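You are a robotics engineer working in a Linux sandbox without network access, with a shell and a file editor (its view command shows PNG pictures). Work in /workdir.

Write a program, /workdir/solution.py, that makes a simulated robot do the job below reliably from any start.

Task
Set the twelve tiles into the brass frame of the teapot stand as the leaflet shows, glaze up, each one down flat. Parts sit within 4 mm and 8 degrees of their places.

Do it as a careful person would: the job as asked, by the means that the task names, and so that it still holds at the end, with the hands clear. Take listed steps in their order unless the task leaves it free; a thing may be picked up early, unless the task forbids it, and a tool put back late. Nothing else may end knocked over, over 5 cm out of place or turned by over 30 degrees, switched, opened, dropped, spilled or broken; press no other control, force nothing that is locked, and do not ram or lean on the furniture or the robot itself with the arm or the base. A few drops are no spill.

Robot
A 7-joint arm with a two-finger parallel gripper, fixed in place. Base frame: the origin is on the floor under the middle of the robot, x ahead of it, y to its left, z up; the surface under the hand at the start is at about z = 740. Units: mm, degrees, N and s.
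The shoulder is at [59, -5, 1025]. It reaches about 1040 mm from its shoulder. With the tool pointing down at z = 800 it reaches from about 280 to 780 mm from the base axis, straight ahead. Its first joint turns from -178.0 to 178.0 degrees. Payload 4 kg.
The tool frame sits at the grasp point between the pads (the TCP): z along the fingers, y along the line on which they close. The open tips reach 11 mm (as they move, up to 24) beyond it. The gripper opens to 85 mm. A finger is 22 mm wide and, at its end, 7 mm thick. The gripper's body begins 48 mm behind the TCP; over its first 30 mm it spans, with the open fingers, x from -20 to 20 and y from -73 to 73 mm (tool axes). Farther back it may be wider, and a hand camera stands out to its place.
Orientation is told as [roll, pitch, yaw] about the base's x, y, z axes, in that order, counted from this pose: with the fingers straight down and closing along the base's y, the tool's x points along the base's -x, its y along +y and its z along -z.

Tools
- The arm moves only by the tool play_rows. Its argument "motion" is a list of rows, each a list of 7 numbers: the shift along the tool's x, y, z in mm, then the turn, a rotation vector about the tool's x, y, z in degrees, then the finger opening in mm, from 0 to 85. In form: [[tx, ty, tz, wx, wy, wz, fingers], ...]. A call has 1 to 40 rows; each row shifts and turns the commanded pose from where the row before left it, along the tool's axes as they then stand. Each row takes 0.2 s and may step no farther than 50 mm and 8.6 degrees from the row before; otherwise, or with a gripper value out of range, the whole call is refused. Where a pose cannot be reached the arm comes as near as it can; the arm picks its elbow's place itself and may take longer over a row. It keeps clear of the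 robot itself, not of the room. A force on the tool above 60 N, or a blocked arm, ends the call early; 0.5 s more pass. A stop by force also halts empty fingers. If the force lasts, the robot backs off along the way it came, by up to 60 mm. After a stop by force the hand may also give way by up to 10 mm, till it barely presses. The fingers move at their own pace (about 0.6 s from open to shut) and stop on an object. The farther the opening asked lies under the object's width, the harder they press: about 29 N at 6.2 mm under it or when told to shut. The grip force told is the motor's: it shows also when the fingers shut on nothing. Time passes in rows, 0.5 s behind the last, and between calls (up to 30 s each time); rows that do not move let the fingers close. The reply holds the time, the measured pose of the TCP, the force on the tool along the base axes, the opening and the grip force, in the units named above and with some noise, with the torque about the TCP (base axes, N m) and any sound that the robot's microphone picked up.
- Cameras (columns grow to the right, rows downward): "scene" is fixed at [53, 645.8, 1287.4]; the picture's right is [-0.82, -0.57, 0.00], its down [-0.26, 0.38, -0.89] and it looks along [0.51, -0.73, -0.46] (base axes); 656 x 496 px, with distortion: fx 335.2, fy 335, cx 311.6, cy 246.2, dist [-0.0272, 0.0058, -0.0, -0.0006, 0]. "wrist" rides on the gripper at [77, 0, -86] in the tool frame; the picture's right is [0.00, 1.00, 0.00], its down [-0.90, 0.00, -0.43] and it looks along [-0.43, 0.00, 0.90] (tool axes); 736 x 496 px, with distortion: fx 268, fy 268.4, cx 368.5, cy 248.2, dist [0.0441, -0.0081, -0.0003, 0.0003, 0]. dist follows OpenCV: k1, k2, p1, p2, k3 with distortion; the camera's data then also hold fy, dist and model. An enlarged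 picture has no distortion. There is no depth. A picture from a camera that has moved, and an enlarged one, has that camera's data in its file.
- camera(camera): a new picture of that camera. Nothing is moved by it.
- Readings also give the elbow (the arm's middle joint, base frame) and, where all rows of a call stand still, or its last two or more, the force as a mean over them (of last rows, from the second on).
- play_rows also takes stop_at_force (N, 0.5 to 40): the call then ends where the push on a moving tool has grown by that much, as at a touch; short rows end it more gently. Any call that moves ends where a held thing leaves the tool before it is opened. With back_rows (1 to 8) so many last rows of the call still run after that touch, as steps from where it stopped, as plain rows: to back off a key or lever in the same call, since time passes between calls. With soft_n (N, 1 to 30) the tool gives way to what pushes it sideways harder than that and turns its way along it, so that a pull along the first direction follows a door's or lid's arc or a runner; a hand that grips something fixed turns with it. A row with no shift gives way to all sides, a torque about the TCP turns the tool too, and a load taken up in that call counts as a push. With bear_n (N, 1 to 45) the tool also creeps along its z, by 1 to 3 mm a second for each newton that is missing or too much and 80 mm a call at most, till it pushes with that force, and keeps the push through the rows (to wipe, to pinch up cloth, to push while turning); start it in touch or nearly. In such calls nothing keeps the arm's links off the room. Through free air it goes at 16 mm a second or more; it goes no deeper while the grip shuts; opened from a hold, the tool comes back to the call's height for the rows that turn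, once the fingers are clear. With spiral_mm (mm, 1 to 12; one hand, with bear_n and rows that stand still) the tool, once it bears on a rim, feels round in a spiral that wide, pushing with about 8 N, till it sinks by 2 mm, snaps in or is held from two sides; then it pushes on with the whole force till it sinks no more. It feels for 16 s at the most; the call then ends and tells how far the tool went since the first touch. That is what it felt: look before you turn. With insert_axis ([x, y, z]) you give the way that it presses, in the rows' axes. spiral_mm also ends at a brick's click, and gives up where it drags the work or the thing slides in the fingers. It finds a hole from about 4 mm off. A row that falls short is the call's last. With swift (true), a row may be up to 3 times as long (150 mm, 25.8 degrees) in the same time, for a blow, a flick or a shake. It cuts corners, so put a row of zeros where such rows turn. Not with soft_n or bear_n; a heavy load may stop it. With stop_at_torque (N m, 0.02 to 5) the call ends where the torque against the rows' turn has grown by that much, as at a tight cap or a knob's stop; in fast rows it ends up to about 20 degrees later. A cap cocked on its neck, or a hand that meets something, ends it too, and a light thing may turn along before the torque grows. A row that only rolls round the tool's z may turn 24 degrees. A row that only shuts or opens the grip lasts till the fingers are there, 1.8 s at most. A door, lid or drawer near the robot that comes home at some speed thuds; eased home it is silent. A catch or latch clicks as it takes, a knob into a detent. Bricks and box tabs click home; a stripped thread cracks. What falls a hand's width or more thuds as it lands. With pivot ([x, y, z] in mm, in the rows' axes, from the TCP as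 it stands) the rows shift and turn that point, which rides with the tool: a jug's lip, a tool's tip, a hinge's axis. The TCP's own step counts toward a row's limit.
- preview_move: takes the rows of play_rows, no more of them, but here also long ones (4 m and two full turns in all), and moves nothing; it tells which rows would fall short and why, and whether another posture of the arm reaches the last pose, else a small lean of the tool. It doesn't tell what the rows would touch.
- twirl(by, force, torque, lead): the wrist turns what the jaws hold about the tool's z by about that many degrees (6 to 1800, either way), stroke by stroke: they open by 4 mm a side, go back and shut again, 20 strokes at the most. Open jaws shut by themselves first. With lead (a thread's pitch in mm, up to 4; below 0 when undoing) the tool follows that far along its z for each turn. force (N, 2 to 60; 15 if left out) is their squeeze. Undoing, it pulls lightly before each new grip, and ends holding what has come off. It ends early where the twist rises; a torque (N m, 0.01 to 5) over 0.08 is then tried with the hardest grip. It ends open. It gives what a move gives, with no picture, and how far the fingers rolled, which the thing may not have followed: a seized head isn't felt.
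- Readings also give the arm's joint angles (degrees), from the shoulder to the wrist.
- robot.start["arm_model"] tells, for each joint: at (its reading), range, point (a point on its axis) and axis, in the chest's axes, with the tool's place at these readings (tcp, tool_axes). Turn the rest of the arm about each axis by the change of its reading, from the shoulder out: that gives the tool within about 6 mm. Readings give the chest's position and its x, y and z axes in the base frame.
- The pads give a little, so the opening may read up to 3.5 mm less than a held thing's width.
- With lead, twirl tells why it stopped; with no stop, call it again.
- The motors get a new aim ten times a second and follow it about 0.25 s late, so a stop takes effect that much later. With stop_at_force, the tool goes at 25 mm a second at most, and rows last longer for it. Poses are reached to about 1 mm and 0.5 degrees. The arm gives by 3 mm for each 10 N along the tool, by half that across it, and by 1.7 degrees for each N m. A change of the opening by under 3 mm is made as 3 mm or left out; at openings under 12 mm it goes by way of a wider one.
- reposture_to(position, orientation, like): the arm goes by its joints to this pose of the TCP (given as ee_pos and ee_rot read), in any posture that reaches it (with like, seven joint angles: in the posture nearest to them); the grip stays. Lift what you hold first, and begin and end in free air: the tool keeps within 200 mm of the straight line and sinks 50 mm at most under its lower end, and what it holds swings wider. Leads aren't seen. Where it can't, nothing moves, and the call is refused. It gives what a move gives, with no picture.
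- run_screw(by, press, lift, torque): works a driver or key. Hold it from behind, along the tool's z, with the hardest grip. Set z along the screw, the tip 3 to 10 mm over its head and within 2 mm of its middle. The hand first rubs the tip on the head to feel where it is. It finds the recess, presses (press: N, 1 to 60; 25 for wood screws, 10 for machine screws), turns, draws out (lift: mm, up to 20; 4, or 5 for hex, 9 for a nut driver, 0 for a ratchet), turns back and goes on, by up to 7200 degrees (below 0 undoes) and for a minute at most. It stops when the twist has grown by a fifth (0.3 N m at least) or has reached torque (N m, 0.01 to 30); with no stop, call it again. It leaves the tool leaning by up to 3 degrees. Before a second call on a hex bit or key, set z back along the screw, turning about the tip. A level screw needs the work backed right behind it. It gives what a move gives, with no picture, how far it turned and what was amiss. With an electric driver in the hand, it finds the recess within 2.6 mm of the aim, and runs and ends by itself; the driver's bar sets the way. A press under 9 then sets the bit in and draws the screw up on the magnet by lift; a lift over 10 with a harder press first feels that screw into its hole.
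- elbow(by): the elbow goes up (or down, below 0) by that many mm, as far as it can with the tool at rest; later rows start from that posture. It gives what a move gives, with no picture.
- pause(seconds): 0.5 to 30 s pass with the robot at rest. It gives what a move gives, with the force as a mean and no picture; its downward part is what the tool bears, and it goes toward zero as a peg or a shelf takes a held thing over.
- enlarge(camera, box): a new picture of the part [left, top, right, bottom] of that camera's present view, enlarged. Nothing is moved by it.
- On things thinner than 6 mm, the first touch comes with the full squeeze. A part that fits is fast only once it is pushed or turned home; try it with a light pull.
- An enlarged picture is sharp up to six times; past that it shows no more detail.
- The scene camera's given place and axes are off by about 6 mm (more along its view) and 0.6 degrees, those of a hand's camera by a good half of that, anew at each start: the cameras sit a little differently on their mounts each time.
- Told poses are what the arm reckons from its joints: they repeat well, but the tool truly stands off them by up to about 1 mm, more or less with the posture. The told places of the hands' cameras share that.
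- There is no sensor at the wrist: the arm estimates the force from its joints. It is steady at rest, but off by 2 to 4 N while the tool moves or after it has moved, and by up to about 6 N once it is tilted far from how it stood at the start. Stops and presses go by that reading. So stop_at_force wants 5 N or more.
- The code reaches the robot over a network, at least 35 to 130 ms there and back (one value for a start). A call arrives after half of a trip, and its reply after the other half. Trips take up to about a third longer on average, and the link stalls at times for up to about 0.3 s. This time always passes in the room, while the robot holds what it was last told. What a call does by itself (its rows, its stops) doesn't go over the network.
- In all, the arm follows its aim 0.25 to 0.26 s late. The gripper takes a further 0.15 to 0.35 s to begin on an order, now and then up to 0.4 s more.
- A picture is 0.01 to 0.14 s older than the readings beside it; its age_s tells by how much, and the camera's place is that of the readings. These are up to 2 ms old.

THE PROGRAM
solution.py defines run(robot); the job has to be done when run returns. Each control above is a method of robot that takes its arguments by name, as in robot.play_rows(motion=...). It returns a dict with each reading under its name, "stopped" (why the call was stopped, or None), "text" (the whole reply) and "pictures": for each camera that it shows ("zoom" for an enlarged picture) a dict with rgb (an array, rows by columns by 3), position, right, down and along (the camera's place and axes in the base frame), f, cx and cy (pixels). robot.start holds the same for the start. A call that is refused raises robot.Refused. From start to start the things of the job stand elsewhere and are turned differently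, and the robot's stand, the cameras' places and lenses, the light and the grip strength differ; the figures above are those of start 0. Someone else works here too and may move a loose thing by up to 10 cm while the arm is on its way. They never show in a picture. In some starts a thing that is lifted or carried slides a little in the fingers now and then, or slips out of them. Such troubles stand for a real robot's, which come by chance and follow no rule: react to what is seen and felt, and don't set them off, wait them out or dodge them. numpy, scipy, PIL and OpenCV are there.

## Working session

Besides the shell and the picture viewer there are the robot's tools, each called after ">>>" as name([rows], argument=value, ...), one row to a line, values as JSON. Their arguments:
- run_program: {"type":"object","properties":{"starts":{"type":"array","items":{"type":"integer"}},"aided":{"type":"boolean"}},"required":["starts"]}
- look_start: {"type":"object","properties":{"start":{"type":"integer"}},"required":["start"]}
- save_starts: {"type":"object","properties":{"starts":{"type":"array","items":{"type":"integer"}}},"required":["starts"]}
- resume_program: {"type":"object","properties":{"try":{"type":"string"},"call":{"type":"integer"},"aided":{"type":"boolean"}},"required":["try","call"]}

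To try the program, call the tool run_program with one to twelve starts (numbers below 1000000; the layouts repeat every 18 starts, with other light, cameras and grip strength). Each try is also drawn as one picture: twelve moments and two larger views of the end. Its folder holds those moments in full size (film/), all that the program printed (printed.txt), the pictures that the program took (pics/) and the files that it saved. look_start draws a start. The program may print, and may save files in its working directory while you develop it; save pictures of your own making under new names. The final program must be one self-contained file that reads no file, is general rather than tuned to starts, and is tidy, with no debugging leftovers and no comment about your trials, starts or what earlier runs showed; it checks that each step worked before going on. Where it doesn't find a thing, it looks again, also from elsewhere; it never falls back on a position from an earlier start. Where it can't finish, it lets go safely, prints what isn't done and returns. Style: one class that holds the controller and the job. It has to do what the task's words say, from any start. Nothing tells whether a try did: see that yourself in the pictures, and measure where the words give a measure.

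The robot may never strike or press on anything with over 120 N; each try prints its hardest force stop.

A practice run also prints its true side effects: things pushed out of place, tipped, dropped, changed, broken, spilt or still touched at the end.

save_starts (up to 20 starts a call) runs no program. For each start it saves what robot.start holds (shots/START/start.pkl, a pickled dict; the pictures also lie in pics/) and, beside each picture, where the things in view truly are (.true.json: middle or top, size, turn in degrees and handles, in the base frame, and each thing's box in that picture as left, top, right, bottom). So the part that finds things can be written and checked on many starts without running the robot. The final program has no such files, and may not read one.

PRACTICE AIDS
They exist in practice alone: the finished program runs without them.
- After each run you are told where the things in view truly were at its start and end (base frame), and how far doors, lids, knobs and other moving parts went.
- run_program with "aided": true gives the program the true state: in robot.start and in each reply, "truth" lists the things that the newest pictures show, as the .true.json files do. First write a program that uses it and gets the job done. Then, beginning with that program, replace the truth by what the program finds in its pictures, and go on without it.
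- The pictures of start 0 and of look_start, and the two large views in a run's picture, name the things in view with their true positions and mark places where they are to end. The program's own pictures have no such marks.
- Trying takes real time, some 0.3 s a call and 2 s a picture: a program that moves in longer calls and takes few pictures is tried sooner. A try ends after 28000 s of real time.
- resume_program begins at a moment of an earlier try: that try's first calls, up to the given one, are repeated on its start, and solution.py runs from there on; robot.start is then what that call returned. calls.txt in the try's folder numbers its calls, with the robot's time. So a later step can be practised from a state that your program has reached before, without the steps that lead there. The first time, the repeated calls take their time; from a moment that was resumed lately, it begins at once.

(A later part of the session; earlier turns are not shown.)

```bash
cd /workdir && cat src/a_geometry.py
```

```text
"""Sets the twelve tiles into the brass frame of the teapot stand.

The robot surveys the table and calibrates its hand camera on the frame. Then it sets
the corners, the edges and the stars, and checks the frame after each tile. Whenever a
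check fails, it puts down what it holds and surveys again.

All things are modelled as prisms and found by fitting their edges to enlarged
pictures of the hand camera. Poses are 4 x 4 matrices; units are mm and degrees.
"""
import functools
import itertools
from collections import Counter
from contextlib import suppress
from types import SimpleNamespace as Record

import cv2
import numpy as np
from numpy.linalg import inv, norm
from scipy import fft, ndimage, optimize
from scipy.spatial.transform import Rotation


# ---------------------------------------------------------------- geometry

UP = np.array([0.0, 0.0, 1.0])


def pose(x=0.0, y=0.0, z=0.0, yaw=0.0, pitch=0.0, roll=0.0):
    matrix = np.eye(4)
    matrix[:3, :3] = Rotation.from_euler("xyz", [roll, pitch, yaw], degrees=True).as_matrix()
    matrix[:3, 3] = x, y, z
    return matrix


def pose_of(step):
    """The pose of a shift and a rotation vector; also takes a stack of them."""
    step = np.array(step, float)
    matrix = np.tile(np.eye(4), step.shape[:-1] + (1, 1))
    matrix[..., :3, :3] = Rotation.from_rotvec(step[..., 3:], degrees=True).as_matrix()
    matrix[..., :3, 3] = step[..., :3]
    return matrix


def step_of(matrix):
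    return np.r_[matrix[:3, 3], Rotation.from_matrix(matrix[:3, :3]).as_rotvec(degrees=True)]


def raised(place, by):
    return pose(z=by) @ place


def shifted(place, steps):
    """A pose after shifts and turns about its own origin, both along the base axes."""
    origin = pose(*place[:3, 3])
    return origin @ pose_of(steps) @ inv(origin) @ place


def apply(matrix, points):
    return points @ np.swapaxes(matrix[..., :3, :3], -1, -2) + matrix[..., None, :3, 3]


def unit(vector):
    return vector / norm(vector)


def wrap(angle):
    return (angle + 180) % 360 - 180


def yaw_of(matrix):
    return np.degrees(np.arctan2(matrix[1, 0], matrix[0, 0]))


def tilt_of(matrix):
    return np.degrees(np.arccos(np.clip(matrix[2, 2], -1, 1)))


def apart(a, b):
    """The distance between two poses as seen from above."""
    return norm(a[:2, 3] - b[:2, 3])


def repeat(points, times):
    """The plane points, repeated round the origin."""
    return np.vstack([np.array(points, float) @ pose(yaw=360 * k / times)[:2, :2].T
                      for k in range(times)])


def on_top(points):
    """Plane points as points in space, at a height of zero."""
    return np.pad(np.array(points, float), [(0, 0)] * (np.ndim(points) - 1) + [(0, 1)])


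def box(left, right, near, far):
    return np.array([[left, near], [right, near], [right, far], [left, far]], float)


def shrunk(outline, by):
    side = np.roll(outline, -1, 0) - outline
    inward = side[:, ::-1] * [-1, 1] / norm(side, axis=1, keepdims=True)
    before = np.roll(inward, 1, 0)
    return outline + by * (inward + before) / (1 + (inward * before).sum(1, keepdims=True))


def prism(outline, low, high, place=np.eye(4)):
    return Record(outline=np.array(outline, float), low=low, high=high, place=place)


def outline_distance(outline, points):
    """How far points lie outside an outline, as seen from above (below 0: inside)."""
    side = np.roll(outline, -1, 0) - outline
    dx, dy = points[..., :1] - outline[:, 0], points[..., 1:2] - outline[:, 1]
    along = np.clip((dx * side[:, 0] + dy * side[:, 1]) / (side ** 2).sum(1), 0, 1)
    distance = np.hypot(dx - along * side[:, 0], dy - along * side[:, 1]).min(-1)
    crossed = ((dy < 0) != (dy < side[:, 1])) & ((dx * side[:, 1] < dy * side[:, 0]) == (side[:, 1] > 0))
    return np.where(crossed.sum(-1) % 2 == 1, -distance, distance)


def prism_distance(solid, points):
    """How far points, given in the prism's axes, lie outside it (below 0: inside)."""
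    flat = outline_distance(solid.outline, points)
    height = np.maximum(solid.low - points[..., 2], points[..., 2] - solid.high)
    return np.where(np.minimum(flat, height) > 0, np.hypot(flat, height), np.maximum(flat, height))


def hidden(points, eye, things):
    """Which of the points the things hide from the eye."""
    result = np.zeros(len(points), bool)
    points = points + 0.5 * (eye - points) / norm(eye - points, axis=1, keepdims=True)
    for thing in things:
        for solid in thing.shape.solids:
            inward = inv(thing.pose @ solid.place)
            start = apply(inward, points)
            ray = apply(inward, eye[None]) - start + 1e-9
            low, high = np.r_[solid.outline.min(0), solid.low], np.r_[solid.outline.max(0), solid.high]
            ends = np.sort([(low - start) / ray, (high - start) / ray], axis=0)
            first, last = np.maximum(ends[0].max(1), 0), np.minimum(ends[1].min(1), 1)
            test = np.flatnonzero((last > first) & ~result)
            steps = np.linspace(first[test], last[test], 12)[1:-1, :, None]
            result[test] = (prism_distance(solid, start[test] + steps * ray[test]) < 0).any(0)
    return result


# ------------------------------------------------------------------ shapes

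def lines(segments, pitch, weight=1.0, inset=0.0):
    """Samples of straight edges, in rows of point, direction, outward normal and weight."""
    rows = []
    for start, end in np.array(segments, float):
        length = norm(end - start)
        direction = (end - start) / length
        outward = np.cross(direction, [0, 0, 1]) * bool(inset)
        count = max(1, round(length / pitch))
        for share in (np.arange(count) + 1) / (count + 1):
            rows.append(np.r_[start + share * (end - start) - inset * outward, direction, outward, weight])
    return np.array(rows)


def ring(outline, z, pitch, weight=1.0, inset=0.0):
    points = np.c_[outline, np.full(len(outline), z)]
    return lines(list(zip(points, np.roll(points, -1, 0))), pitch, weight, inset)


def shape(solids, edges=(), turn=360, grain=1.0):
    """turn: the angle after which it looks the same; grain: the resolution to seek it at."""
    edges = np.vstack(edges) if len(edges) else np.zeros((0, 10))
    radius = max(norm(apply(s.place, np.c_[s.outline, np.full(len(s.outline), z)])[:, :2], axis=1).max()
                 for s in solids for z in (s.low, s.high))
    return Record(solids=solids, edges=edges, turn=turn, grain=grain, radius=radius)


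def tile_shape(outline, bevel, sides, middle, plain, turn=360, decor=()):
    """A tile, with its origin on the glazed top; middle and plain (without decor) are points of that top.

    sides: the directions that point up when it stands on a side.
    """
    base = shrunk(outline, 0.65)
    ridges = [[[*point, -1], [*point, -GLAZE + 1]] for point in outline]
    edges = [ring(outline, 0, 2, inset=bevel), ring(outline, -GLAZE, 3, 0.3), lines(ridges, 4, 0.3), *decor,
             ring(base, -TILE, 3, 0), lines(ridges, 1, 0)]
    tile = shape([prism(base, -TILE, -GLAZE), prism(outline, -GLAZE, 0)], edges, turn)
    tile.plain, tile.corners, tile.middle = map(on_top, (plain, outline, [middle]))
    tile.sides, tile.body = sides, np.r_[tile.corners, tile.corners - TILE * UP]
    return tile


def frame_shape():
    """The frame, with its origin on the cross, level with the tops of seated tiles."""
    cross = repeat([[21.62, -8.38], [30, 0], [21.62, 8.38], [8.38, 8.38]], 4)
    solids = [prism(box(-75, 63, -75, -63), -TILE, -RIM, pose(yaw=yaw)) for yaw in (0, 90, 180, 270)]
    solids += [prism(box(-75, 75, -75, 75), -FRAME, -TILE), prism(cross, -TILE, 0)]
    edges = [ring(cross, 0, 3, inset=0.4), ring(repeat([[74.7, 74.7]], 4), -RIM, 5),
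             ring(repeat([[64, 64]], 4), -RIM, 5)]
    return shape(solids, edges, turn=90, grain=2.0)


def tray_shape():
    """A tray, with its origin on a level with its rim."""
    solids = [prism(box(-115, 115, -125, 125), -TRAY, -TRAY_DEPTH)]
    for yaw in (0, 180):
        solids += [prism(side, -TRAY_DEPTH, 0, pose(yaw=yaw))
                   for side in (box(109, 115, -125, 125), box(-115, 115, 119, 125))]
    return shape(solids, [ring(box(-115, 115, -125, 125), 0, 10, inset=1.7)], turn=180, grain=3.0)


def leaflet_shape():
    """The leaflet on its easel, with its origin on the table; x is the reader's right."""
    board = pose(y=-96.5, roll=60)
    print_lines = [[[-210, 0], [210, 0]], [[-210, 305], [210, 305]], [[-210, 135], [210, 135]]]
    print_lines += [[[u, 0], [u, top]] for u, top in ((-210, 305), (210, 305), (-69, 260), (69, 260))]
    segments = apply(board, on_top(print_lines))
    easel = prism([[-96, 0], [97, 0], [60, 265]], -210, 210, pose(yaw=90, roll=90))
    return shape([easel], [lines(segments, 15)], grain=4.0)


def hand_shape(opening):
    """What of the gripper hides things from the camera, in the tool's axes."""
    half, tip = opening / 2, finger_reach(opening)
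    finger = [[half - 0.5, tip + 0.5], [half + 8, tip + 0.5], [half + 19, tip - 14],
              [half + 21, tip - 38], [half - 0.5, tip - 38]]
    link = [[half - 1, tip - 36], [half + 36, tip - 36], [80, -90], [0, -90]]
    solids = [prism(outline, -width, width, pose(yaw=yaw, roll=90))
              for outline, width in ((finger, 11.5), (link, 20)) for yaw in (90, -90)]
    return shape([*solids, prism(box(-22, 22, -45, 45), -110, -45)])


def finger_reach(opening):
    """How far the finger tips stand beyond the TCP."""
    return 24 - 57.15 + np.sqrt(57.15 ** 2 - ((opening - 12) / 2) ** 2)


TILE, GLAZE = 15.0, 10.5            # a tile's height, and how far the glaze runs down its sides
FRAME, RIM = 24.0, 6.5              # the frame's height, and how far its rim lies under the cross
TRAY, TRAY_DEPTH = 11.0, 7.0

CORNER = np.array([[0, 0], [28.6, 0], [20.92, 7.68], [7.68, 7.68], [7.68, 20.92], [0, 28.6]]) - 14.3
EDGE = np.array([[-29.3, 0], [29.3, 0], [21.62, 7.68], [8.38, 7.68], [8.38, 20.92], [0, 29.3],
                 [-8.38, 20.92], [-8.38, 7.68], [-21.62, 7.68]]) - [0, 14.65]
STAR = repeat([[30, 0], [21.21, 8.79]], 8)
PETALS = repeat([[5.4, 0], [8.5, -2.5], [13.8, 0], [8.5, 2.5],
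                 [16.4, 0], [20, -2.1], [25.1, 0], [20, 2.1]], 8).reshape(-1, 4, 2)
SHAPES = {
    "corner": tile_shape(CORNER, 0.26, (0, 90, 225), [-8, -8],
                         [[-10, -10], [-3, -10], [4, -10], [-10, -3], [-10, 4]]),
    "edge": tile_shape(EDGE, 0.17, (90, 225, 315), [0, -6],
                       [[-18, -11], [-9, -11], [9, -11], [18, -11], [0, -3], [0, 6]]),
    "star": tile_shape(STAR, -0.08, np.arange(22.5, 360, 45), [0, 0],
                       repeat([[16.6, 6.9]], 8), 45, [ring(petal, 0, 5, 0.3, -0.5) for petal in PETALS]),
    "frame": frame_shape(),
    "tray": tray_shape(),
    "leaflet": leaflet_shape(),
}

# The leaflet's steps in their order. Its reader looks along the frame's y axis. The border tiles
# go a little towards the rim, which leaves more room for the stars.
STEPS = [
    [Record(kind="corner", colour="black", seat=pose(yaw=yaw) @ pose(-47.6, -47.6)) for yaw in (0, 90, 180, 270)],
    [Record(kind="edge", colour="teal", seat=pose(yaw=yaw) @ pose(0, -47.25)) for yaw in (0, 90, 180, 270)],
    [Record(kind="star", colour=colour, seat=pose(31.3 * x, 31.3 * y))
     for colour, x, y in (("red", -1, 1), ("yellow", 1, 1), ("white", 1, -1), ("blue", -1, -1))],
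]
SLOTS = [slot for step in STEPS for slot in step]
HEIGHT_ERROR = {"corner": 3.2, "edge": 2.2, "star": 1.5}        # how well one picture tells a height
HUES = {"red": -10, "yellow": -80, "blue": 110, "teal": 187}
CLAY = ("red", "yellow")            # what a tile's bare underside passes for


def new_thing(kind, place):
    return Record(kind=kind, shape=SHAPES[kind], pose=place, score=0.0,
                  colour=None, slot=None, nudges=0, pressed=False, parked=False)


def turned_like(place, model):
    """The frame's pose, turned by quarters to face as the model does."""
    return place @ pose(yaw=90 * round(wrap(yaw_of(model) - yaw_of(place)) / 90))


def toppled(tile):
    """Whether a tile stands on a side or lies glaze down."""
    return tilt_of(tile.pose) > 50


def stands(tile):
    return 50 < tilt_of(tile.pose) < 130


def upward(tile):
    """The side of a standing tile that points up."""
    return max(tile.shape.sides, key=lambda side: (tile.pose @ pose(yaw=side))[2, 0])


def body(tile):
    return apply(tile.pose, tile.shape.body)


def spacing(tile, other):
    """How far the middles of two tiles are apart as seen from above, however they lie."""
    return norm((body(tile) - body(other).mean(0)).mean(0)[:2])


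def summit(outline, direction):
    """The corner of a shape that lies farthest in a direction."""
    return outline.corners[np.argmax(outline.corners @ pose(yaw=direction)[:3, 0])]


def tipped(outline, side, angle):
    """The pose of a tile that is tipped up from where it lay flat, so that this side rises."""
    hinge = pose(*summit(outline, side + 180) - TILE * UP, side)
    place = hinge @ pose(pitch=-angle) @ inv(hinge)
    return raised(place, -TILE - apply(place, outline.body)[:, 2].min())


def seats(slot):
    """All poses in the frame in which a tile fills the slot."""
    return [slot.seat @ pose(yaw=yaw) for yaw in range(0, 360, SHAPES[slot.kind].turn)]


def fills(tile, slot, frame):
    """Whether a tile lies well within the 4 mm and 8 degrees that its slot allows."""
    off = inv(frame.pose @ slot.seat) @ tile.pose
    turn = tile.shape.turn
    return tile.colour == slot.colour and norm(off[:2, 3]) < 3.2 and abs((yaw_of(off) + turn / 2) % turn - turn / 2) < 6


def misfit(tile, target):
    """How far the worst corner of a tile lies from where it would lie at the target pose."""
    corners = tile.shape.corners
    return norm(apply(tile.pose, corners) - apply(target, corners), axis=1).max()
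```

```bash
cd /workdir && cat src/z_dev.py dev/build.sh dev/sum.sh dev/lg.sh; ls runs | tail -15
```

```text
# ======== development logging only ========
import time as _time, pickle as _pickle, traceback as _tb, sys as _sys
np.set_printoptions(suppress=True, linewidth=200, precision=2)
_log = open("log.txt", "w"); _S = Record(sab=False, count=Counter(), n=0, me=None, t0=_time.time(), view=0)
def log(*a):
    print(f"[{_S.n} {_S.me.reading['time'] if _S.me else 0:.0f}s]", *[' '.join(str(x).split()) for x in a], file=_log, flush=True)
def _p(T): return f"({T[0,3]:.2f} {T[1,3]:.2f} {T[2,3]:.2f} y{yaw_of(T):.1f} t{tilt_of(T):.1f})"
class _Robot:
    def __init__(s, r): s._r = r; s.start = r.start; s.Refused = r.Refused
    def __getattr__(s, name):
        f = getattr(s._r, name)
        def call(**kw):
            _S.n += 1; t = _time.time()
            if name == "play_rows" and _S.sab and len(kw["motion"]) > 5 and _S.me.held and "stop_at_force" not in kw and abs(sum(r[2] for r in kw["motion"])) < 15:
                M = [list(r) for r in kw["motion"]]; k = max(len(M) - int(_S.rng.integers(4, 8)), 0); _S.sab = False
                for r in M[k:]: r[6] = _S.me.reading["grip_width"] + 6
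                kw["motion"] = M + [[0] * 6 + [M[-1][6]]] * 2 + [[0] * 7] * 4; log("SABOTAGE", _S.me.held.colour, len(M) - k)
            r = f(**kw)
            if "ee_pos" in r:
                log(name, len(kw.get("motion", [])), "F" if "stop_at_force" in kw else "", r["ee_pos"], r["ee_rot"], "w", r["grip_width"], "f", r["force"], "q", np.round(r["joint angles"]).astype(int), "el", round(r["elbow"][2]), r["stopped"] or "", [k + ':' + str(r[k]) for k in r if 'sound' in k or 'heard' in k] or "", f"{_time.time()-t:.1f}")
            elif "truth" in r: _S.truth = r["truth"]
            return r
        return call
_fit0, _view0 = fit, make_view
def make_view(picture, mount_error, opening):
    v = _view0(picture, mount_error, opening); v.n = _S.n
    me = _S.me
    _pickle.dump(dict(pic={k: x for k, x in picture.items() if k != 'rgb'}, mount=mount_error, opening=opening, table=me.table, held=me.held and me.held.kind, hold=me.hold, tool=me.tool,
                      things=[(t.kind, t.colour, t.pose, bool(t.slot)) for t in me.things()]), open(f"v{_S.n:03d}.pkl", "wb"))
    return v
def fit(thing, view, doubt, others=()):
    before = thing.pose; s = _fit0(thing, view, doubt, others)
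    who = _sys._getframe(1).f_code.co_name
    if who == "refit": who = _sys._getframe(2).f_code.co_name + ("L" if doubt[1] < .1 else "F")
    if who not in ("evidence", "spot_tiles", "find_fallen", "tell_fallen", "<lambda>"):
        rel = ""
        if _S.me.frame is not None and thing.kind in GRIPS and apart(thing.pose, _S.me.frame.pose) < 90:
            T = min((_S.me.frame.pose @ q for sl in SLOTS if sl.kind == thing.kind for q in seats(sl)), key=lambda T: misfit(thing, T))
            rel = f"SEAT {step_of(inv(T) @ thing.pose)}"
        log("   fit", who, thing.kind, f"{s:.2f}", _p(thing.pose), "d", step_of(inv(before) @ thing.pose), rel)
    if who not in ("evidence",):
        _pickle.dump((_S.n, who, thing.kind, before, doubt, thing.pose, s), _S.fits); _S.fits.flush()
    return s
_S.fits = open("fits.pkl", "wb")
def _wrap(name, after):
    f = getattr(TileSetter, name)
    def g(self, *a, **k):
        t = _time.time()
        try: r = f(self, *a, **k)
        except RuntimeError as e:
            if not hasattr(e, "said"): log("TROUBLE in", name, e); e.said = 1
            raise
        after(self, a, r, _time.time() - t); return r
    setattr(TileSetter, name, g)
_wrap("find_furniture", lambda s, a, r, t: log("FURNITURE", [(x.kind, _p(x.pose)) for x in [s.frame, s.leaflet, *s.trays]]))
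_wrap("calibrate", lambda s, a, r, t: log("CAL", step_of(s.mount_error), s.table, _p(s.frame.pose)))
_wrap("find_tiles", lambda s, a, r, t: log("TILES", len(s.tiles), [(x.colour, _p(x.pose), round(float(x.score), 2)) for x in s.tiles if not x.slot]))
_wrap("take", lambda s, a, r, t: log("TOOK", a[0].colour, _p(a[0].pose), "grip", a[1].width, f"cost {a[1].cost:.0f} lean {tilt_of(a[1].on_tile @ DOWN):.0f}", "hold", s.hold[:3, 3]))
_wrap("plan_push", lambda s, a, r, t: log("PUSHPLAN", _p(a[0].pose), r and (_p(r.start), _p(r.end), r.room)))
_wrap("tell_fallen", lambda s, a, r, t: r and log("TOLD", r.colour, _p(r.pose), f"{r.score:.2f}"))
_wrap("park", lambda s, a, r, t: log("PARKED", _p(a[0])))
_wrap("insert", lambda s, a, r, t: None)
_ins = TileSetter.insert
def insert(self, seat, width):
    _S.count[self.held.kind] += 1
    _S.sab = _S.count[self.held.kind] in _S.plan.get(self.held.kind, ())
    try: return _ins(self, seat, width)
    finally: _S.sab = False
TileSetter.insert = insert
_ff = find_fallen
def find_fallen(views, kind, spots):
    t = _time.time(); _pickle.dump((kind, spots), open(f"ff{_S.n:03d}{kind}.pkl", "wb")); r = _ff(views, kind, spots)
    log("FALLEN", kind, [(_p(x.pose), round(float(x.score), 2)) for x in r], f"{_time.time()-t:.0f}s"); return r
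_wrap("work", lambda s, a, r, t: None)
_wrap("survey", lambda s, a, r, t: None)
_wrap("feel_height", lambda s, a, r, t: log("TOUCH", a[0], r))
_wrap("slide", lambda s, a, r, t: r and log("SLID", a[0].kind))
_wrap("plan_slide", lambda s, a, r, t: log("SLIDEPLAN", _p(a[0].pose), _p(a[1]), r is not None and _p(r @ DOWN), f"{t:.1f}s"))
_wrap("make_room", lambda s, a, r, t: r and log("NUDGED"))
def _off(s, t):
    q = min((q for sl in SLOTS if sl.kind == t.kind for q in seats(sl)), key=lambda q: misfit(t, s.frame.pose @ q)); L = inv(s.frame.pose) @ t.pose
    return f"{t.kind[0]}{'' if t.slot else '!'}{L[0,3]-q[0,3]:+.1f}{L[1,3]-q[1,3]:+.1f}/{t.score:.2f}"
_wrap("inspect", lambda s, a, r, t: log("CHECK", sum(bool(x.slot) for x in s.tiles), *[_off(s, x) for x in s.tiles if apart(x.pose, s.frame.pose) < 75], "J", *[f"{s.pocket(sl).joint:.1f}" for sl in STEPS[-1] if s.is_empty(sl)]))
_follow = TileSetter.follow
def follow(self, poses, **o):
    r = _follow(self, poses, **o)
    log("      drift", step_of(inv(poses[-1]) @ self.tool))
    return r
TileSetter.follow = follow
def run(robot):
    _S.me = None
    me = TileSetter(_Robot(robot)); _S.me = me
    _S.rng = np.random.default_rng(int(robot.start["pictures"]["wrist"]["rgb"].sum()) if "wrist" in robot.start.get("pictures", {}) else 1)
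    _S.plan = {"star": (int(_S.rng.integers(1, 3)), int(_S.rng.integers(4, 6)))} if "DROPS" in globals() else {}
    if "STOP_AFTER" in globals():
        _i = me.inspect
        def insp():
            _i()
            if sum(bool(t.slot) for t in me.tiles) >= STOP_AFTER: raise SystemExit
        me.inspect = insp
    try: me.run()
    except SystemExit: print("dev stop")
    except Exception:
        log(_tb.format_exc()); print(_tb.format_exc()[-700:])
    print(f"calls {_S.n} robot {me.reading['time']:.0f}s real {_time.time()-_S.t0:.0f}s")
#!/bin/sh
cd /workdir
if [ "$1" = final ]; then cat src/[a-y]_*.py > solution.py; else cat src/[a-z]_*.py > solution.py; fi
python3 -m py_compile solution.py && wc -l solution.py
#!/bin/sh
# dev/sum.sh RUNPREFIX [pattern]
for d in /workdir/runs/$1*; do echo "== $d"; grep -h "${2:-TOOK\|TROUBLE\|PARKED\|Trace\|Error}" $d/log.txt | cut -c1-${3:-150}; grep CHECK $d/log.txt | tail -1 | cut -c1-260; done
#!/bin/sh
# dev/lg.sh RUN from to
awk -v a=$2 -v b=$3 '{n=substr($1,2)+0; if(n>=a&&n<=b)print}' /workdir/runs/$1*/log.txt | grep -v "${4:-drift}" | sed 's/ q \[.*el [0-9]*//; s/play_rows/P/' | cut -c1-${5:-165}
029_start137
029_start138
029_start139
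029_start140
030_start138
031_start0
031_start1
031_start2
031_start3
031_start4
031_start5
031_start6
031_start7
031_start8
031_start9
```

```bash
cd /workdir && sed -n 1,200p src/e_arm.py; cat runs/031_start7/printed.txt; grep -n "TOOK\|TROUBLE\|PARKED\|PUSHPLAN\|SABOT\|TOLD\|TILES\|SLID\|CHECK" runs/031_start7/log.txt | cut -c1-330 | tail -60
```

```text
# ------------------------------------------------------------ arm and hand

SHOULDER = np.array([60.0, 0, 0])   # as seen from the chest
UPPER_ARM, FOREARM, HAND = 420.8, 314.3, 309.5
REACH = 712.0                       # from the shoulder to the wrist, with the elbow still bent
DOWN = pose(roll=180)
CAMERA = pose(77, 0, -86, pitch=-25.55) @ pose(yaw=90)
OPEN, SHUT = 85.0, 0.0
RELEASE = 7.0                       # how much the fingers open to let a tile go
TIPPING = 40.0                      # how far they are open to push a standing tile over
PUSH = 14.0                         # how far a tile is pushed that leaves no room for the fingers
HOVER = TILE + 16                   # how high over its seat a tile is carried
HAND_SPHERES = np.array([[0, -45, -48, 28], [0, 45, -48, 28], [0, 0, -90, 45], [0, 0, -140, 55],
                         [77, -35, -98, 32], [77, 0, -98, 32], [77, 35, -98, 32],
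                         [0, 0, -195, 60], [0, 0, -250, 60], [0, 0, -HAND, 65]])
UNDERSIDE = pose(z=-TILE, roll=180)


def new_grip(at, width, holds, depths, cost=0, landing=np.eye(4)):
    """A way to hold a tile.

    at: where on the tile, and which way the pads lie; width: how wide the tile is there;
    holds: a "limb" (from that point on, clear of the other limbs), a single "tip" each, or two "tips" each;
    depths: how far down the pads may reach; landing: how it puts the tile down, as seen from lying flat.
    """
    return Record(at=at, width=width, holds=holds, depths=depths, cost=cost, landing=landing)


GRIPS = {
    "corner": [new_grip(pose(yaw=45), 40.4, "tip", (5.5, 8.5, 11.5)),
               new_grip(pose(-4.6, -10.46, yaw=0), 7.68, "limb", (5.5, 8.5, 11.5), 30),
               new_grip(pose(-10.46, -4.6, yaw=90), 7.68, "limb", (5.5, 8.5, 11.5), 30)],
    "edge": [new_grip(pose(0, -5.0, yaw=90), 16.76, "limb", (5.5, 10.5)),
             new_grip(pose(10.0, -10.81, yaw=0), 7.68, "limb", (5.5, 10.5), 25),
             new_grip(pose(-10.0, -10.81, yaw=180), 7.68, "limb", (5.5, 10.5), 25)],
    "star": [new_grip(pose(yaw=22.5 + yaw), 55.0, "tips", (depth,), cost)
             for yaw in (0, 45, 90, 135) for depth, cost in ((9.0, 0), (5.5, 15))],
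}


def tool_pose(x, y, z, head, lean=0.0):
    """head: the bearing of the camera's side; lean: how far the fingers tip towards that side."""
    return pose(x, y, z, head, -lean) @ DOWN


def grips_for(tile):
    """The grips on a tile as it lies.

    One that stands is held by its faces. One that lies glaze down is stood up, or else only moved.
    """
    if stands(tile):
        side = upward(tile)
        at = pose(*summit(tile.shape, side) - TILE / 2 * UP, side + 90, roll=90)
        return [new_grip(at, TILE, "tip", (5.5, 8.5, 11.5), landing=tipped(tile.shape, side, 90))]
    if toppled(tile):
        return [new_grip(grip.at @ UNDERSIDE, grip.width, grip.holds, (12.5,), cost, tipped(tile.shape, side, angle))
                for grip in GRIPS[tile.kind] if (side := round(yaw_of(grip.at))) in tile.shape.sides
                for angle, cost in ((105, 0), (180, 150))]
    return GRIPS[tile.kind]


def turned_over(tile):
    """A tile that lies glaze down with the outline of this one."""
    axis = GRIPS[tile.kind][0].at
    return new_thing(tile.kind, tile.pose @ axis @ UNDERSIDE @ inv(axis))


def tipping(tile, flat, tool):
    """Tool poses in which a pad pushes a standing tile over, to lie at the flat pose."""
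    side = upward(tile)
    spot = summit(tile.shape, side) - 4.5 * pose(yaw=side)[:3, 0]
    glaze = (flat @ tipped(tile.shape, side, 90))[:3, 2]
    pad = apply(tool, np.array([[0, np.sign(glaze @ tool[:3, 1]) * TIPPING / 2, finger_reach(TIPPING)]]))
    return [pose(*(apply(flat @ tipped(tile.shape, side, angle), spot[None]) - pad)[0]) @ tool
            for angle in range(90, 19, -7)]


def grip_pose(grip, flipped, lean, depth):
    """The tool's pose on a tile, with the pads' ends that deep under its top where they hold it."""
    tips = tool_pose(0, 0, -depth, 0, lean)
    if grip.holds == "tip":             # leaning pads reach deepest near their lower corner
        tips = tips @ pose(x=np.clip(lean / 4, -7, 7))
    elif grip.holds == "limb":
        slant = np.radians(abs(lean))
        rear = -11 * np.cos(slant) - depth * np.tan(slant)
        front = min(11 * np.cos(slant), depth / max(np.tan(slant), 1e-6) - 11 * np.cos(slant))
        low, high = (rear, front) if lean >= 0 else (-front, -rear)
        tips = pose(-high if flipped else -low, 0, 11 * np.sin(slant)) @ tips
    return grip.at @ pose(yaw=180 * flipped) @ tips @ pose(z=-finger_reach(grip.width))


def finger_points(opening):
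    """Points on the ends of both fingers, in the tool's axes."""
    grid = itertools.product(np.linspace(-11, 11, 7), ((0, 0), (3.5, 0), (7, 0), (0, 8), (8, 8), (18, 15)), (-1, 1))
    return np.array([[x, side * (opening / 2 + out), finger_reach(opening) - up] for x, (out, up), side in grid])


def solids_near(points, distance, things):
    """The solids of the things near some points, each with the points in its own axes."""
    for thing in things:
        if norm(points[:, :2] - thing.pose[:2, 3], axis=1).min() < thing.shape.radius + distance:
            for solid in thing.shape.solids:
                yield solid, apply(inv(thing.pose @ solid.place), points)


def gap(points, radii, things):
    """The least room between some spheres and the things."""
    return min(((prism_distance(solid, local) - radii).min()
                for solid, local in solids_near(points, np.max(radii) + 30, things)), default=np.inf)


def rise_to_clear(points, margin, things):
    """How far the points have to rise to keep a margin from level things."""
    return max((np.max(solid.high + margin - local[outline_distance(solid.outline, local) < margin, 2], initial=0)
                for solid, local in solids_near(points, margin, things)), default=0)

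Looking again: the tile slipped out of the fingers.
Looking again: a tile is not seen in the frame.
Looking again: the black corner had to be pushed free.
Looking again: the black corner had to be pushed free.
Looking again: the black corner had to be pushed free.
Looking again: the black corner had to be pushed free.
Looking again: the black corner had to be pushed free.
Looking again: the black corner had to be pushed free.
Looking again: no corner tile can be taken.
Not set: black corner, red star, yellow star, white star, blue star.
calls 530 robot 1519s real 4413s
224:[120 209s] PARKED (725.46 -33.43 759.12 y108.9 t0.0)
233:[125 217s] TOOK black (727.08 -34.06 759.12 y109.0 t0.0) grip 40.4 cost -21 lean 0 hold [-0.16 -0.25 16.88]
267:[141 242s] CHECK 4 c+0.6-0.5/0.98 c-0.2+0.0/0.97 c+0.2-0.2/0.97 c+0.3+0.4/0.98 J 1.7 1.8 1.9 1.5
276:[146 249s] TOOK teal (663.43 -43.32 759.12 y97.4 t0.0) grip 16.76 cost -32 lean 0 hold [ 6. -0.29 12.99]
305:[159 266s] CHECK 5 e+0.2-0.8/0.96 c+0.6-0.5/0.97 c-0.3+0.0/0.97 c+0.2-0.2/0.98 c+0.3+0.5/0.98 J 1.7 1.8 1.8 1.5
314:[164 274s] TOOK teal (661.44 -143.48 759.12 y77.9 t0.0) grip 16.76 cost -33 lean 0 hold [ 5.54 0.14 13.56]
352:[181 298s] CHECK 6 e+0.2-0.8/0.96 c+0.6-0.5/0.97 e+0.0+0.3/0.97 c-0.3+0.0/0.97 c+0.1-0.2/0.97 c+0.3+0.4/0.98 J 1.7 1.7 1.5 1.5
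361:[186 306s] TOOK teal (664.43 354.15 759.11 y77.9 t0.0) grip 16.76 cost -30 lean 0 hold [ 5.7 -0.15 13.7 ]
399:[203 330s] CHECK 7 e+0.2-0.8/0.97 c+0.6-0.5/0.97 e+0.1+0.3/0.96 c-0.3-0.0/0.97 e-1.2-0.2/0.96 c+0.2-0.2/0.97 c+0.4+0.5/0.98 J 1.7 1.7 1.6 1.5
408:[208 338s] TOOK teal (664.13 456.47 759.12 y91.0 t0.0) grip 16.76 cost -20 lean 10 hold [ 6.86 -0.18 16.43]
445:[224 365s] CHECK 8 e+0.2-0.8/0.96 c+0.6-0.5/0.97 e-0.0+0.3/0.97 c-0.2+0.0/0.97 e-0.1+0.1/0.96 e-1.2-0.2/0.96 c+0.2-0.2/0.97 c+0.3+0.4/0.98 J 1.7 1.6 1.5 1.5
454:[229 375s] TOOK yellow (584.88 -38.73 759.12 y10.7 t0.0) grip 55.0 cost -29 lean 0 hold [-0.64 0.57 11.08]
457:[231 377s] SABOTAGE yellow 7
459:[231 381s] TROUBLE in insert the tile slipped out of the fingers
513:[280 509s] TOLD yellow (626.52 101.44 766.71 y-149.1 t28.6) 0.84
514:[280 509s] TILES 12 [('blue', '(582.47 -145.14 759.12 y36.4 t0.0)', 0.94), ('white', '(585.49 350.62 759.12 y35.3 t0.0)', 0.98), ('red', '(585.47 456.67 759.11 y37.1 t0.0)', 0.97), ('yellow', '(626.52 101.44 766.71 y-149.1 t28.6)', 0.84)]
529:[282 541s] TROUBLE in inspect a tile is not seen in the frame
559:[294 564s] TOLD yellow (626.63 101.36 767.15 y30.8 t28.8) 0.81
566:[304 604s] TILES 12 [('yellow', '(626.63 101.36 767.15 y30.8 t28.8)', 0.81), ('black', '(623.54 152.02 764.12 y-27.4 t0.0)', 0.89), ('blue', '(582.05 -145.20 759.12 y36.4 t0.0)', 0.94), ('white', '(585.37 350.86 759.11 y35.4 t0.0)', 0.98), ('red', '(585.31 456.92 759.11 y37.1 t0.0)', 0.97)]
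578:[306 608s] CHECK 7 e+0.2-0.8/0.97 c+0.6-0.5/0.97 e+0.0+0.3/0.97 e+1.5+0.0/0.96 e+0.1-0.6/0.95 c+0.1-0.2/0.97 c+0.3+0.4/0.98 c!+10.1-4.7/0.93 J 1.3 0.9 1.5 1.4
579:[306 608s] PUSHPLAN (623.24 153.14 763.84 y-27.4 t0.0) ('(595.31 142.02 783.53 y120.0 t180.0)', '(610.03 150.52 783.53 y120.0 t180.0)', np.float64(3.8646965583797717))
589:[311 622s] TROUBLE in work the black corner had to be pushed free
610:[322 647s] TOLD yellow (626.94 101.58 767.32 y79.3 t28.7) 0.92
616:[326 682s] TOLD black (641.36 158.97 764.11 y-39.5 t0.0) 0.88
623:[336 720s] TILES 12 [('yellow', '(626.94 101.58 767.32 y79.3 t28.7)', 0.92), ('black', '(641.36 158.97 764.11 y-39.5 t0.0)', 0.88), ('blue', '(582.16 -144.99 759.12 y36.5 t0.0)', 0.95), ('white', '(585.69 350.88 759.09 y35.3 t0.0)', 0.97), ('red', '(585.70 457.10 759.09 y37.1 t0.0)', 0.97)]
636:[338 724s] CHECK 7 e+0.2-0.8/0.97 c+0.6-0.5/0.97 e+0.0+0.3/0.97 e+1.5+0.0/0.96 e+0.1-0.6/0.95 c+0.2-0.2/0.97 c+0.3+0.4/0.98 c!+19.3-21.0/0.92 J 1.3 0.9 1.5 1.3
645:[343 736s] TOOK black (641.13 159.73 764.18 y-39.4 t0.0) grip 7.68 cost 83 lean 25 hold [ 7.32 10.48 19.88]
664:[353 754s] PARKED (647.30 339.10 759.10 y110.0 t0.0)
665:[353 754s] PUSHPLAN (647.20 339.12 759.09 y110.2 t0.0) ('(633.72 312.10 778.78 y150.0 t180.0)', '(642.22 326.82 778.78 y150.0 t180.0)', np.float64(8.987998004105066))
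678:[360 801s] TROUBLE in work the black corner had to be pushed free
707:[373 829s] TOLD yellow (626.17 99.40 765.81 y-100.7 t26.6) 0.81
713:[377 862s] TOLD black (659.31 353.15 759.13 y90.0 t0.0) 0.88
720:[387 898s] TILES 12 [('yellow', '(626.17 99.40 765.81 y-100.7 t26.6)', 0.81), ('black', '(659.31 353.15 759.13 y90.0 t0.0)', 0.88), ('blue', '(582.47 -145.08 759.12 y36.5 t0.0)', 0.93), ('white', '(585.33 350.88 759.11 y35.4 t0.0)', 0.98), ('red', '(585.29 457.02 759.11 y37.1 t0.0)', 0.97)]
731:[389 901s] CHECK 7 e+0.2-0.8/0.97 c+0.6-0.5/0.97 e+0.0+0.3/0.96 e+1.5+0.0/0.96 e+0.1-0.6/0.95 c+0.2-0.2/0.97 c+0.3+0.4/0.98 J 1.3 0.9 1.5 1.4
732:[389 901s] PUSHPLAN (659.31 353.15 759.13 y90.0 t0.0) ('(636.36 343.85 778.81 y60.0 t180.0)', '(651.08 335.35 778.81 y60.0 t180.0)', np.float64(9.028311399998529))
742:[394 941s] TROUBLE in work the black corner had to be pushed free
773:[407 966s] TOLD yellow (626.31 99.18 766.02 y31.5 t26.6) 0.87
779:[411 1001s] TOLD black (667.86 344.39 759.11 y125.1 t0.0) 0.91
786:[421 1038s] TILES 12 [('yellow', '(626.31 99.18 766.02 y31.5 t26.6)', 0.87), ('black', '(667.86 344.39 759.11 y125.1 t0.0)', 0.91), ('blue', '(582.28 -145.07 759.12 y36.4 t0.0)', 0.94), ('white', '(585.90 350.91 759.11 y35.4 t0.0)', 0.98), ('red', '(585.87 457.06 759.11 y37.1 t0.0)', 0.97)]
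797:[423 1042s] CHECK 7 e+0.2-0.8/0.96 c+0.6-0.5/0.97 e+0.0+0.3/0.97 e+1.5+0.0/0.96 e+0.1-0.6/0.95 c+0.2-0.2/0.97 c+0.4+0.4/0.99 J 1.3 0.9 1.5 1.3
798:[423 1042s] PUSHPLAN (667.86 344.39 759.11 y125.1 t0.0) ('(654.39 324.47 778.80 y90.0 t180.0)', '(671.39 324.47 778.80 y90.0 t180.0)', np.float64(9.01439422668875))
808:[428 1082s] TROUBLE in work the black corner had to be pushed free
839:[441 1108s] TOLD yellow (626.22 99.52 766.27 y-148.5 t26.6) 0.85
845:[445 1142s] TOLD black (679.10 340.39 760.65 y160.6 t3.2) 0.83
852:[455 1182s] TILES 12 [('yellow', '(626.22 99.52 766.27 y-148.5 t26.6)', 0.85), ('black', '(679.10 340.39 760.65 y160.6 t3.2)', 0.83), ('blue', '(582.04 -145.03 759.12 y36.4 t0.0)', 0.93), ('white', '(585.50 350.77 759.11 y35.4 t0.0)', 0.98), ('red', '(585.46 456.85 759.11 y37.1 t0.0)', 0.97)]
863:[457 1185s] CHECK 7 e+0.2-0.8/0.97 c+0.6-0.5/0.97 e+0.0+0.3/0.96 e+1.5+0.0/0.96 e+0.1-0.6/0.95 c+0.2-0.2/0.97 c+0.3+0.4/0.98 J 1.3 0.9 1.5 1.4
864:[457 1185s] PUSHPLAN (679.10 340.39 760.65 y160.6 t3.2) ('(679.17 317.17 781.18 y120.0 t180.0)', '(693.89 325.67 781.18 y120.0 t180.0)', np.float64(11.391344446937296))
877:[464 1230s] TROUBLE in work the black corner had to be pushed free
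909:[477 1258s] TOLD yellow (626.04 99.41 766.21 y-148.5 t26.6) 0.80
915:[481 1292s] TOLD black (691.17 345.60 759.09 y167.2 t0.0) 0.79
922:[491 1334s] TILES 12 [('yellow', '(626.04 99.41 766.21 y-148.5 t26.6)', 0.8), ('black', '(691.17 345.60 759.09 y167.2 t0.0)', 0.79), ('blue', '(582.30 -144.97 759.12 y36.4 t0.0)', 0.94), ('white', '(585.61 350.87 759.11 y35.4 t0.0)', 0.98), ('red', '(585.56 457.01 759.11 y37.1 t0.0)', 0.97)]
933:[493 1337s] CHECK 7 e+0.2-0.8/0.96 c+0.6-0.5/0.97 e+0.0+0.3/0.97 e+1.5+0.0/0.96 e+0.1-0.6/0.95 c+0.2-0.2/0.97 c+0.3+0.4/0.98 J 1.3 0.9 1.5 1.3
934:[493 1337s] PUSHPLAN (691.17 345.60 759.09 y167.2 t0.0) ('(670.73 360.12 778.78 y105.0 t180.0)', '(687.15 364.52 778.78 y105.0 t180.0)', np.float64(8.991406723727664))
947:[500 1381s] TROUBLE in work the black corner had to be pushed free
978:[513 1408s] TOLD yellow (625.95 99.47 766.12 y31.5 t26.5) 0.78
984:[517 1443s] TOLD black (700.12 352.49 759.02 y134.0 t14.0) 0.85
991:[527 1485s] TILES 12 [('yellow', '(625.95 99.47 766.12 y31.5 t26.5)', 0.78), ('black', '(700.12 352.49 759.02 y134.0 t14.0)', 0.85), ('blue', '(582.22 -145.45 759.12 y36.4 t0.0)', 0.95), ('white', '(585.52 350.83 759.12 y35.4 t0.0)', 0.98), ('red', '(585.48 456.92 759.12 y37.1 t0.0)', 0.97)]
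1002:[529 1488s] CHECK 7 e+0.2-0.8/0.96 c+0.6-0.5/0.97 e+0.0+0.3/0.97 e+1.5+0.0/0.96 e+0.1-0.6/0.95 c+0.2-0.2/0.97 c+0.3+0.4/0.98 J 1.3 0.9 1.5 1.4
1003:[529 1488s] PUSHPLAN (700.12 352.49 759.02 y134.0 t14.0) None
1004:[529 1488s] TROUBLE in work no corner tile can be taken
```

```bash
cd /workdir && for s in 4 9; do echo "=== $s"; cat runs/031_start$s/printed.txt; grep "TOOK\|TROUBLE\|PARKED\|PUSHPLAN\|SABOT\|TOLD\|TILES\|SLID\|CHECK" runs/031_start$s/log.txt | cut -c1-300 | grep -B8 -A4 "no corner"; done
```

```text
=== 4
Looking again: the tile slipped out of the fingers.
Looking again: a tile is not seen in the frame.
Looking again: no corner tile can be taken.
Looking again: the tile slipped out of the fingers.
Looking again: the white star is not where it was.
All twelve tiles are set.
calls 499 robot 1129s real 2233s
[217 360s] TROUBLE in insert the tile slipped out of the fingers
[230 384s] TOLD yellow (600.75 69.81 779.40 y170.0 t1.1) 0.79
[240 422s] TILES 12 [('yellow', '(600.75 69.81 779.40 y170.0 t1.1)', 0.79), ('blue', '(572.63 -197.19 759.12 y38.2 t0.0)', 0.95), ('white', '(571.57 291.74 759.11 y38.5 t0.0)', 0.98), ('red', '(565.84 397.73 759.10 y40.2 t0.0)', 0.97)]
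[242 426s] TROUBLE in inspect a tile is not seen in the frame
[316 775s] TILES 11 [('yellow', '(602.15 68.25 764.12 y35.5 t0.0)', 0.81), ('blue', '(572.26 -196.95 759.12 y38.2 t0.0)', 0.95), ('white', '(571.73 291.66 759.11 y38.5 t0.0)', 0.98), ('red', '(565.97 397.72 759.10 y40.2 t0.0)', 0.97)]
[318 803s] CHECK 7 e-0.4-0.2/0.97 c+1.2-1.1/0.98 e+0.3-0.4/0.96 c-0.1+0.2/0.97 e-1.3+0.5/0.93 e+0.2+0.5/0.86 c-1.3-0.4/0.97 s!-8.8+11.9/0.95 J 1.7 1.5 1.5 1.7
[323 811s] TOOK yellow (600.64 69.66 778.74 y35.5 t0.4) grip 55.0 cost -30 lean 0 hold [-0.35 -0.59 11.06]
[331 822s] PARKED (607.46 -97.05 759.12 y90.8 t0.0)
[331 822s] TROUBLE in work no corner tile can be taken
[343 847s] TOLD yellow (607.87 -97.09 759.13 y-44.3 t0.0) 0.94
[353 875s] TILES 12 [('yellow', '(607.87 -97.09 759.13 y-44.3 t0.0)', 0.94), ('black', '(595.70 61.75 764.12 y-2.1 t0.0)', 0.98), ('blue', '(572.54 -197.34 759.11 y38.2 t0.0)', 0.95), ('white', '(571.76 291.79 759.11 y38.5 t0.0)', 0.98), ('red', '(565.98 397.86 759.10 y40.2 t0.0)', 0.97)]
[355 878s] CHECK 8 e-0.4-0.2/0.96 c+1.2-1.1/0.98 e+0.3-0.4/0.97 c-0.1+0.2/0.97 e-1.3+0.6/0.96 e+0.2+0.4/0.96 c-1.3-0.4/0.97 c-0.4+0.3/0.97 J 1.5 1.5 1.5 1.7
[360 888s] TOOK blue (573.15 -196.19 759.12 y38.4 t0.0) grip 55.0 cost -29 lean 0 hold [ 0.52 0.47 10.59]
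=== 9
Looking again: the tile slipped out of the fingers.
Looking again: the tile slipped out of the fingers.
Looking again: a tile is not seen in the frame.
Looking again: no corner tile can be taken.
All twelve tiles are set.
calls 502 robot 1168s real 2668s
[352 594s] SABOTAGE red 5
[352 600s] TROUBLE in insert the tile slipped out of the fingers
[369 661s] TILES 12 [('red', '(594.30 125.79 763.92 y16.6 t0.0)', 0.84)]
[371 664s] TROUBLE in inspect a tile is not seen in the frame
[445 1032s] TILES 9 [('red', '(594.78 125.87 763.92 y16.6 t0.0)', 0.84)]
[447 1065s] CHECK 8 e-0.3-0.1/0.96 c-0.3-0.1/0.99 e-0.2-0.5/0.94 c+0.7+0.2/0.96 c-0.4-0.2/0.94 e-0.4+0.4/0.91 s-1.1-0.1/0.95 s-0.9-0.5/0.93 s!+15.3-0.2/0.90 J 1.5 1.9
[452 1073s] TOOK red (592.72 124.40 778.31 y16.5 t1.1) grip 55.0 cost -29 lean 0 hold [ 0.23 0.18 10.8 ]
[460 1084s] PARKED (589.35 250.24 758.92 y89.7 t0.0)
[460 1084s] TROUBLE in work no corner tile can be taken
[474 1113s] TOLD red (589.63 250.36 758.83 y179.5 t0.0) 0.90
[478 1131s] TILES 12 [('red', '(589.63 250.36 758.83 y179.5 t0.0)', 0.9), ('yellow', '(593.97 108.84 763.92 y6.2 t0.0)', 0.96), ('teal', '(622.98 128.23 763.92 y-173.4 t0.0)', 0.94), ('black', '(577.00 124.00 763.92 y-84.2 t0.0)', 0.85)]
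[480 1137s] CHECK 11 e-0.3-0.1/0.95 c-0.3-0.1/0.99 e-0.2-0.5/0.94 c+0.7+0.2/0.96 c-0.3-0.2/0.94 e-0.4+0.4/0.91 s-1.1-0.1/0.95 s-0.9-0.5/0.95 s-0.8+0.1/0.94 e-0.2+0.4/0.93 c-1.4-0.1/0.97 J 1.5
[485 1146s] TOOK red (589.94 250.47 758.83 y179.6 t0.0) grip 55.0 cost -30 lean 0 hold [-0.49 0.09 11.67]
```

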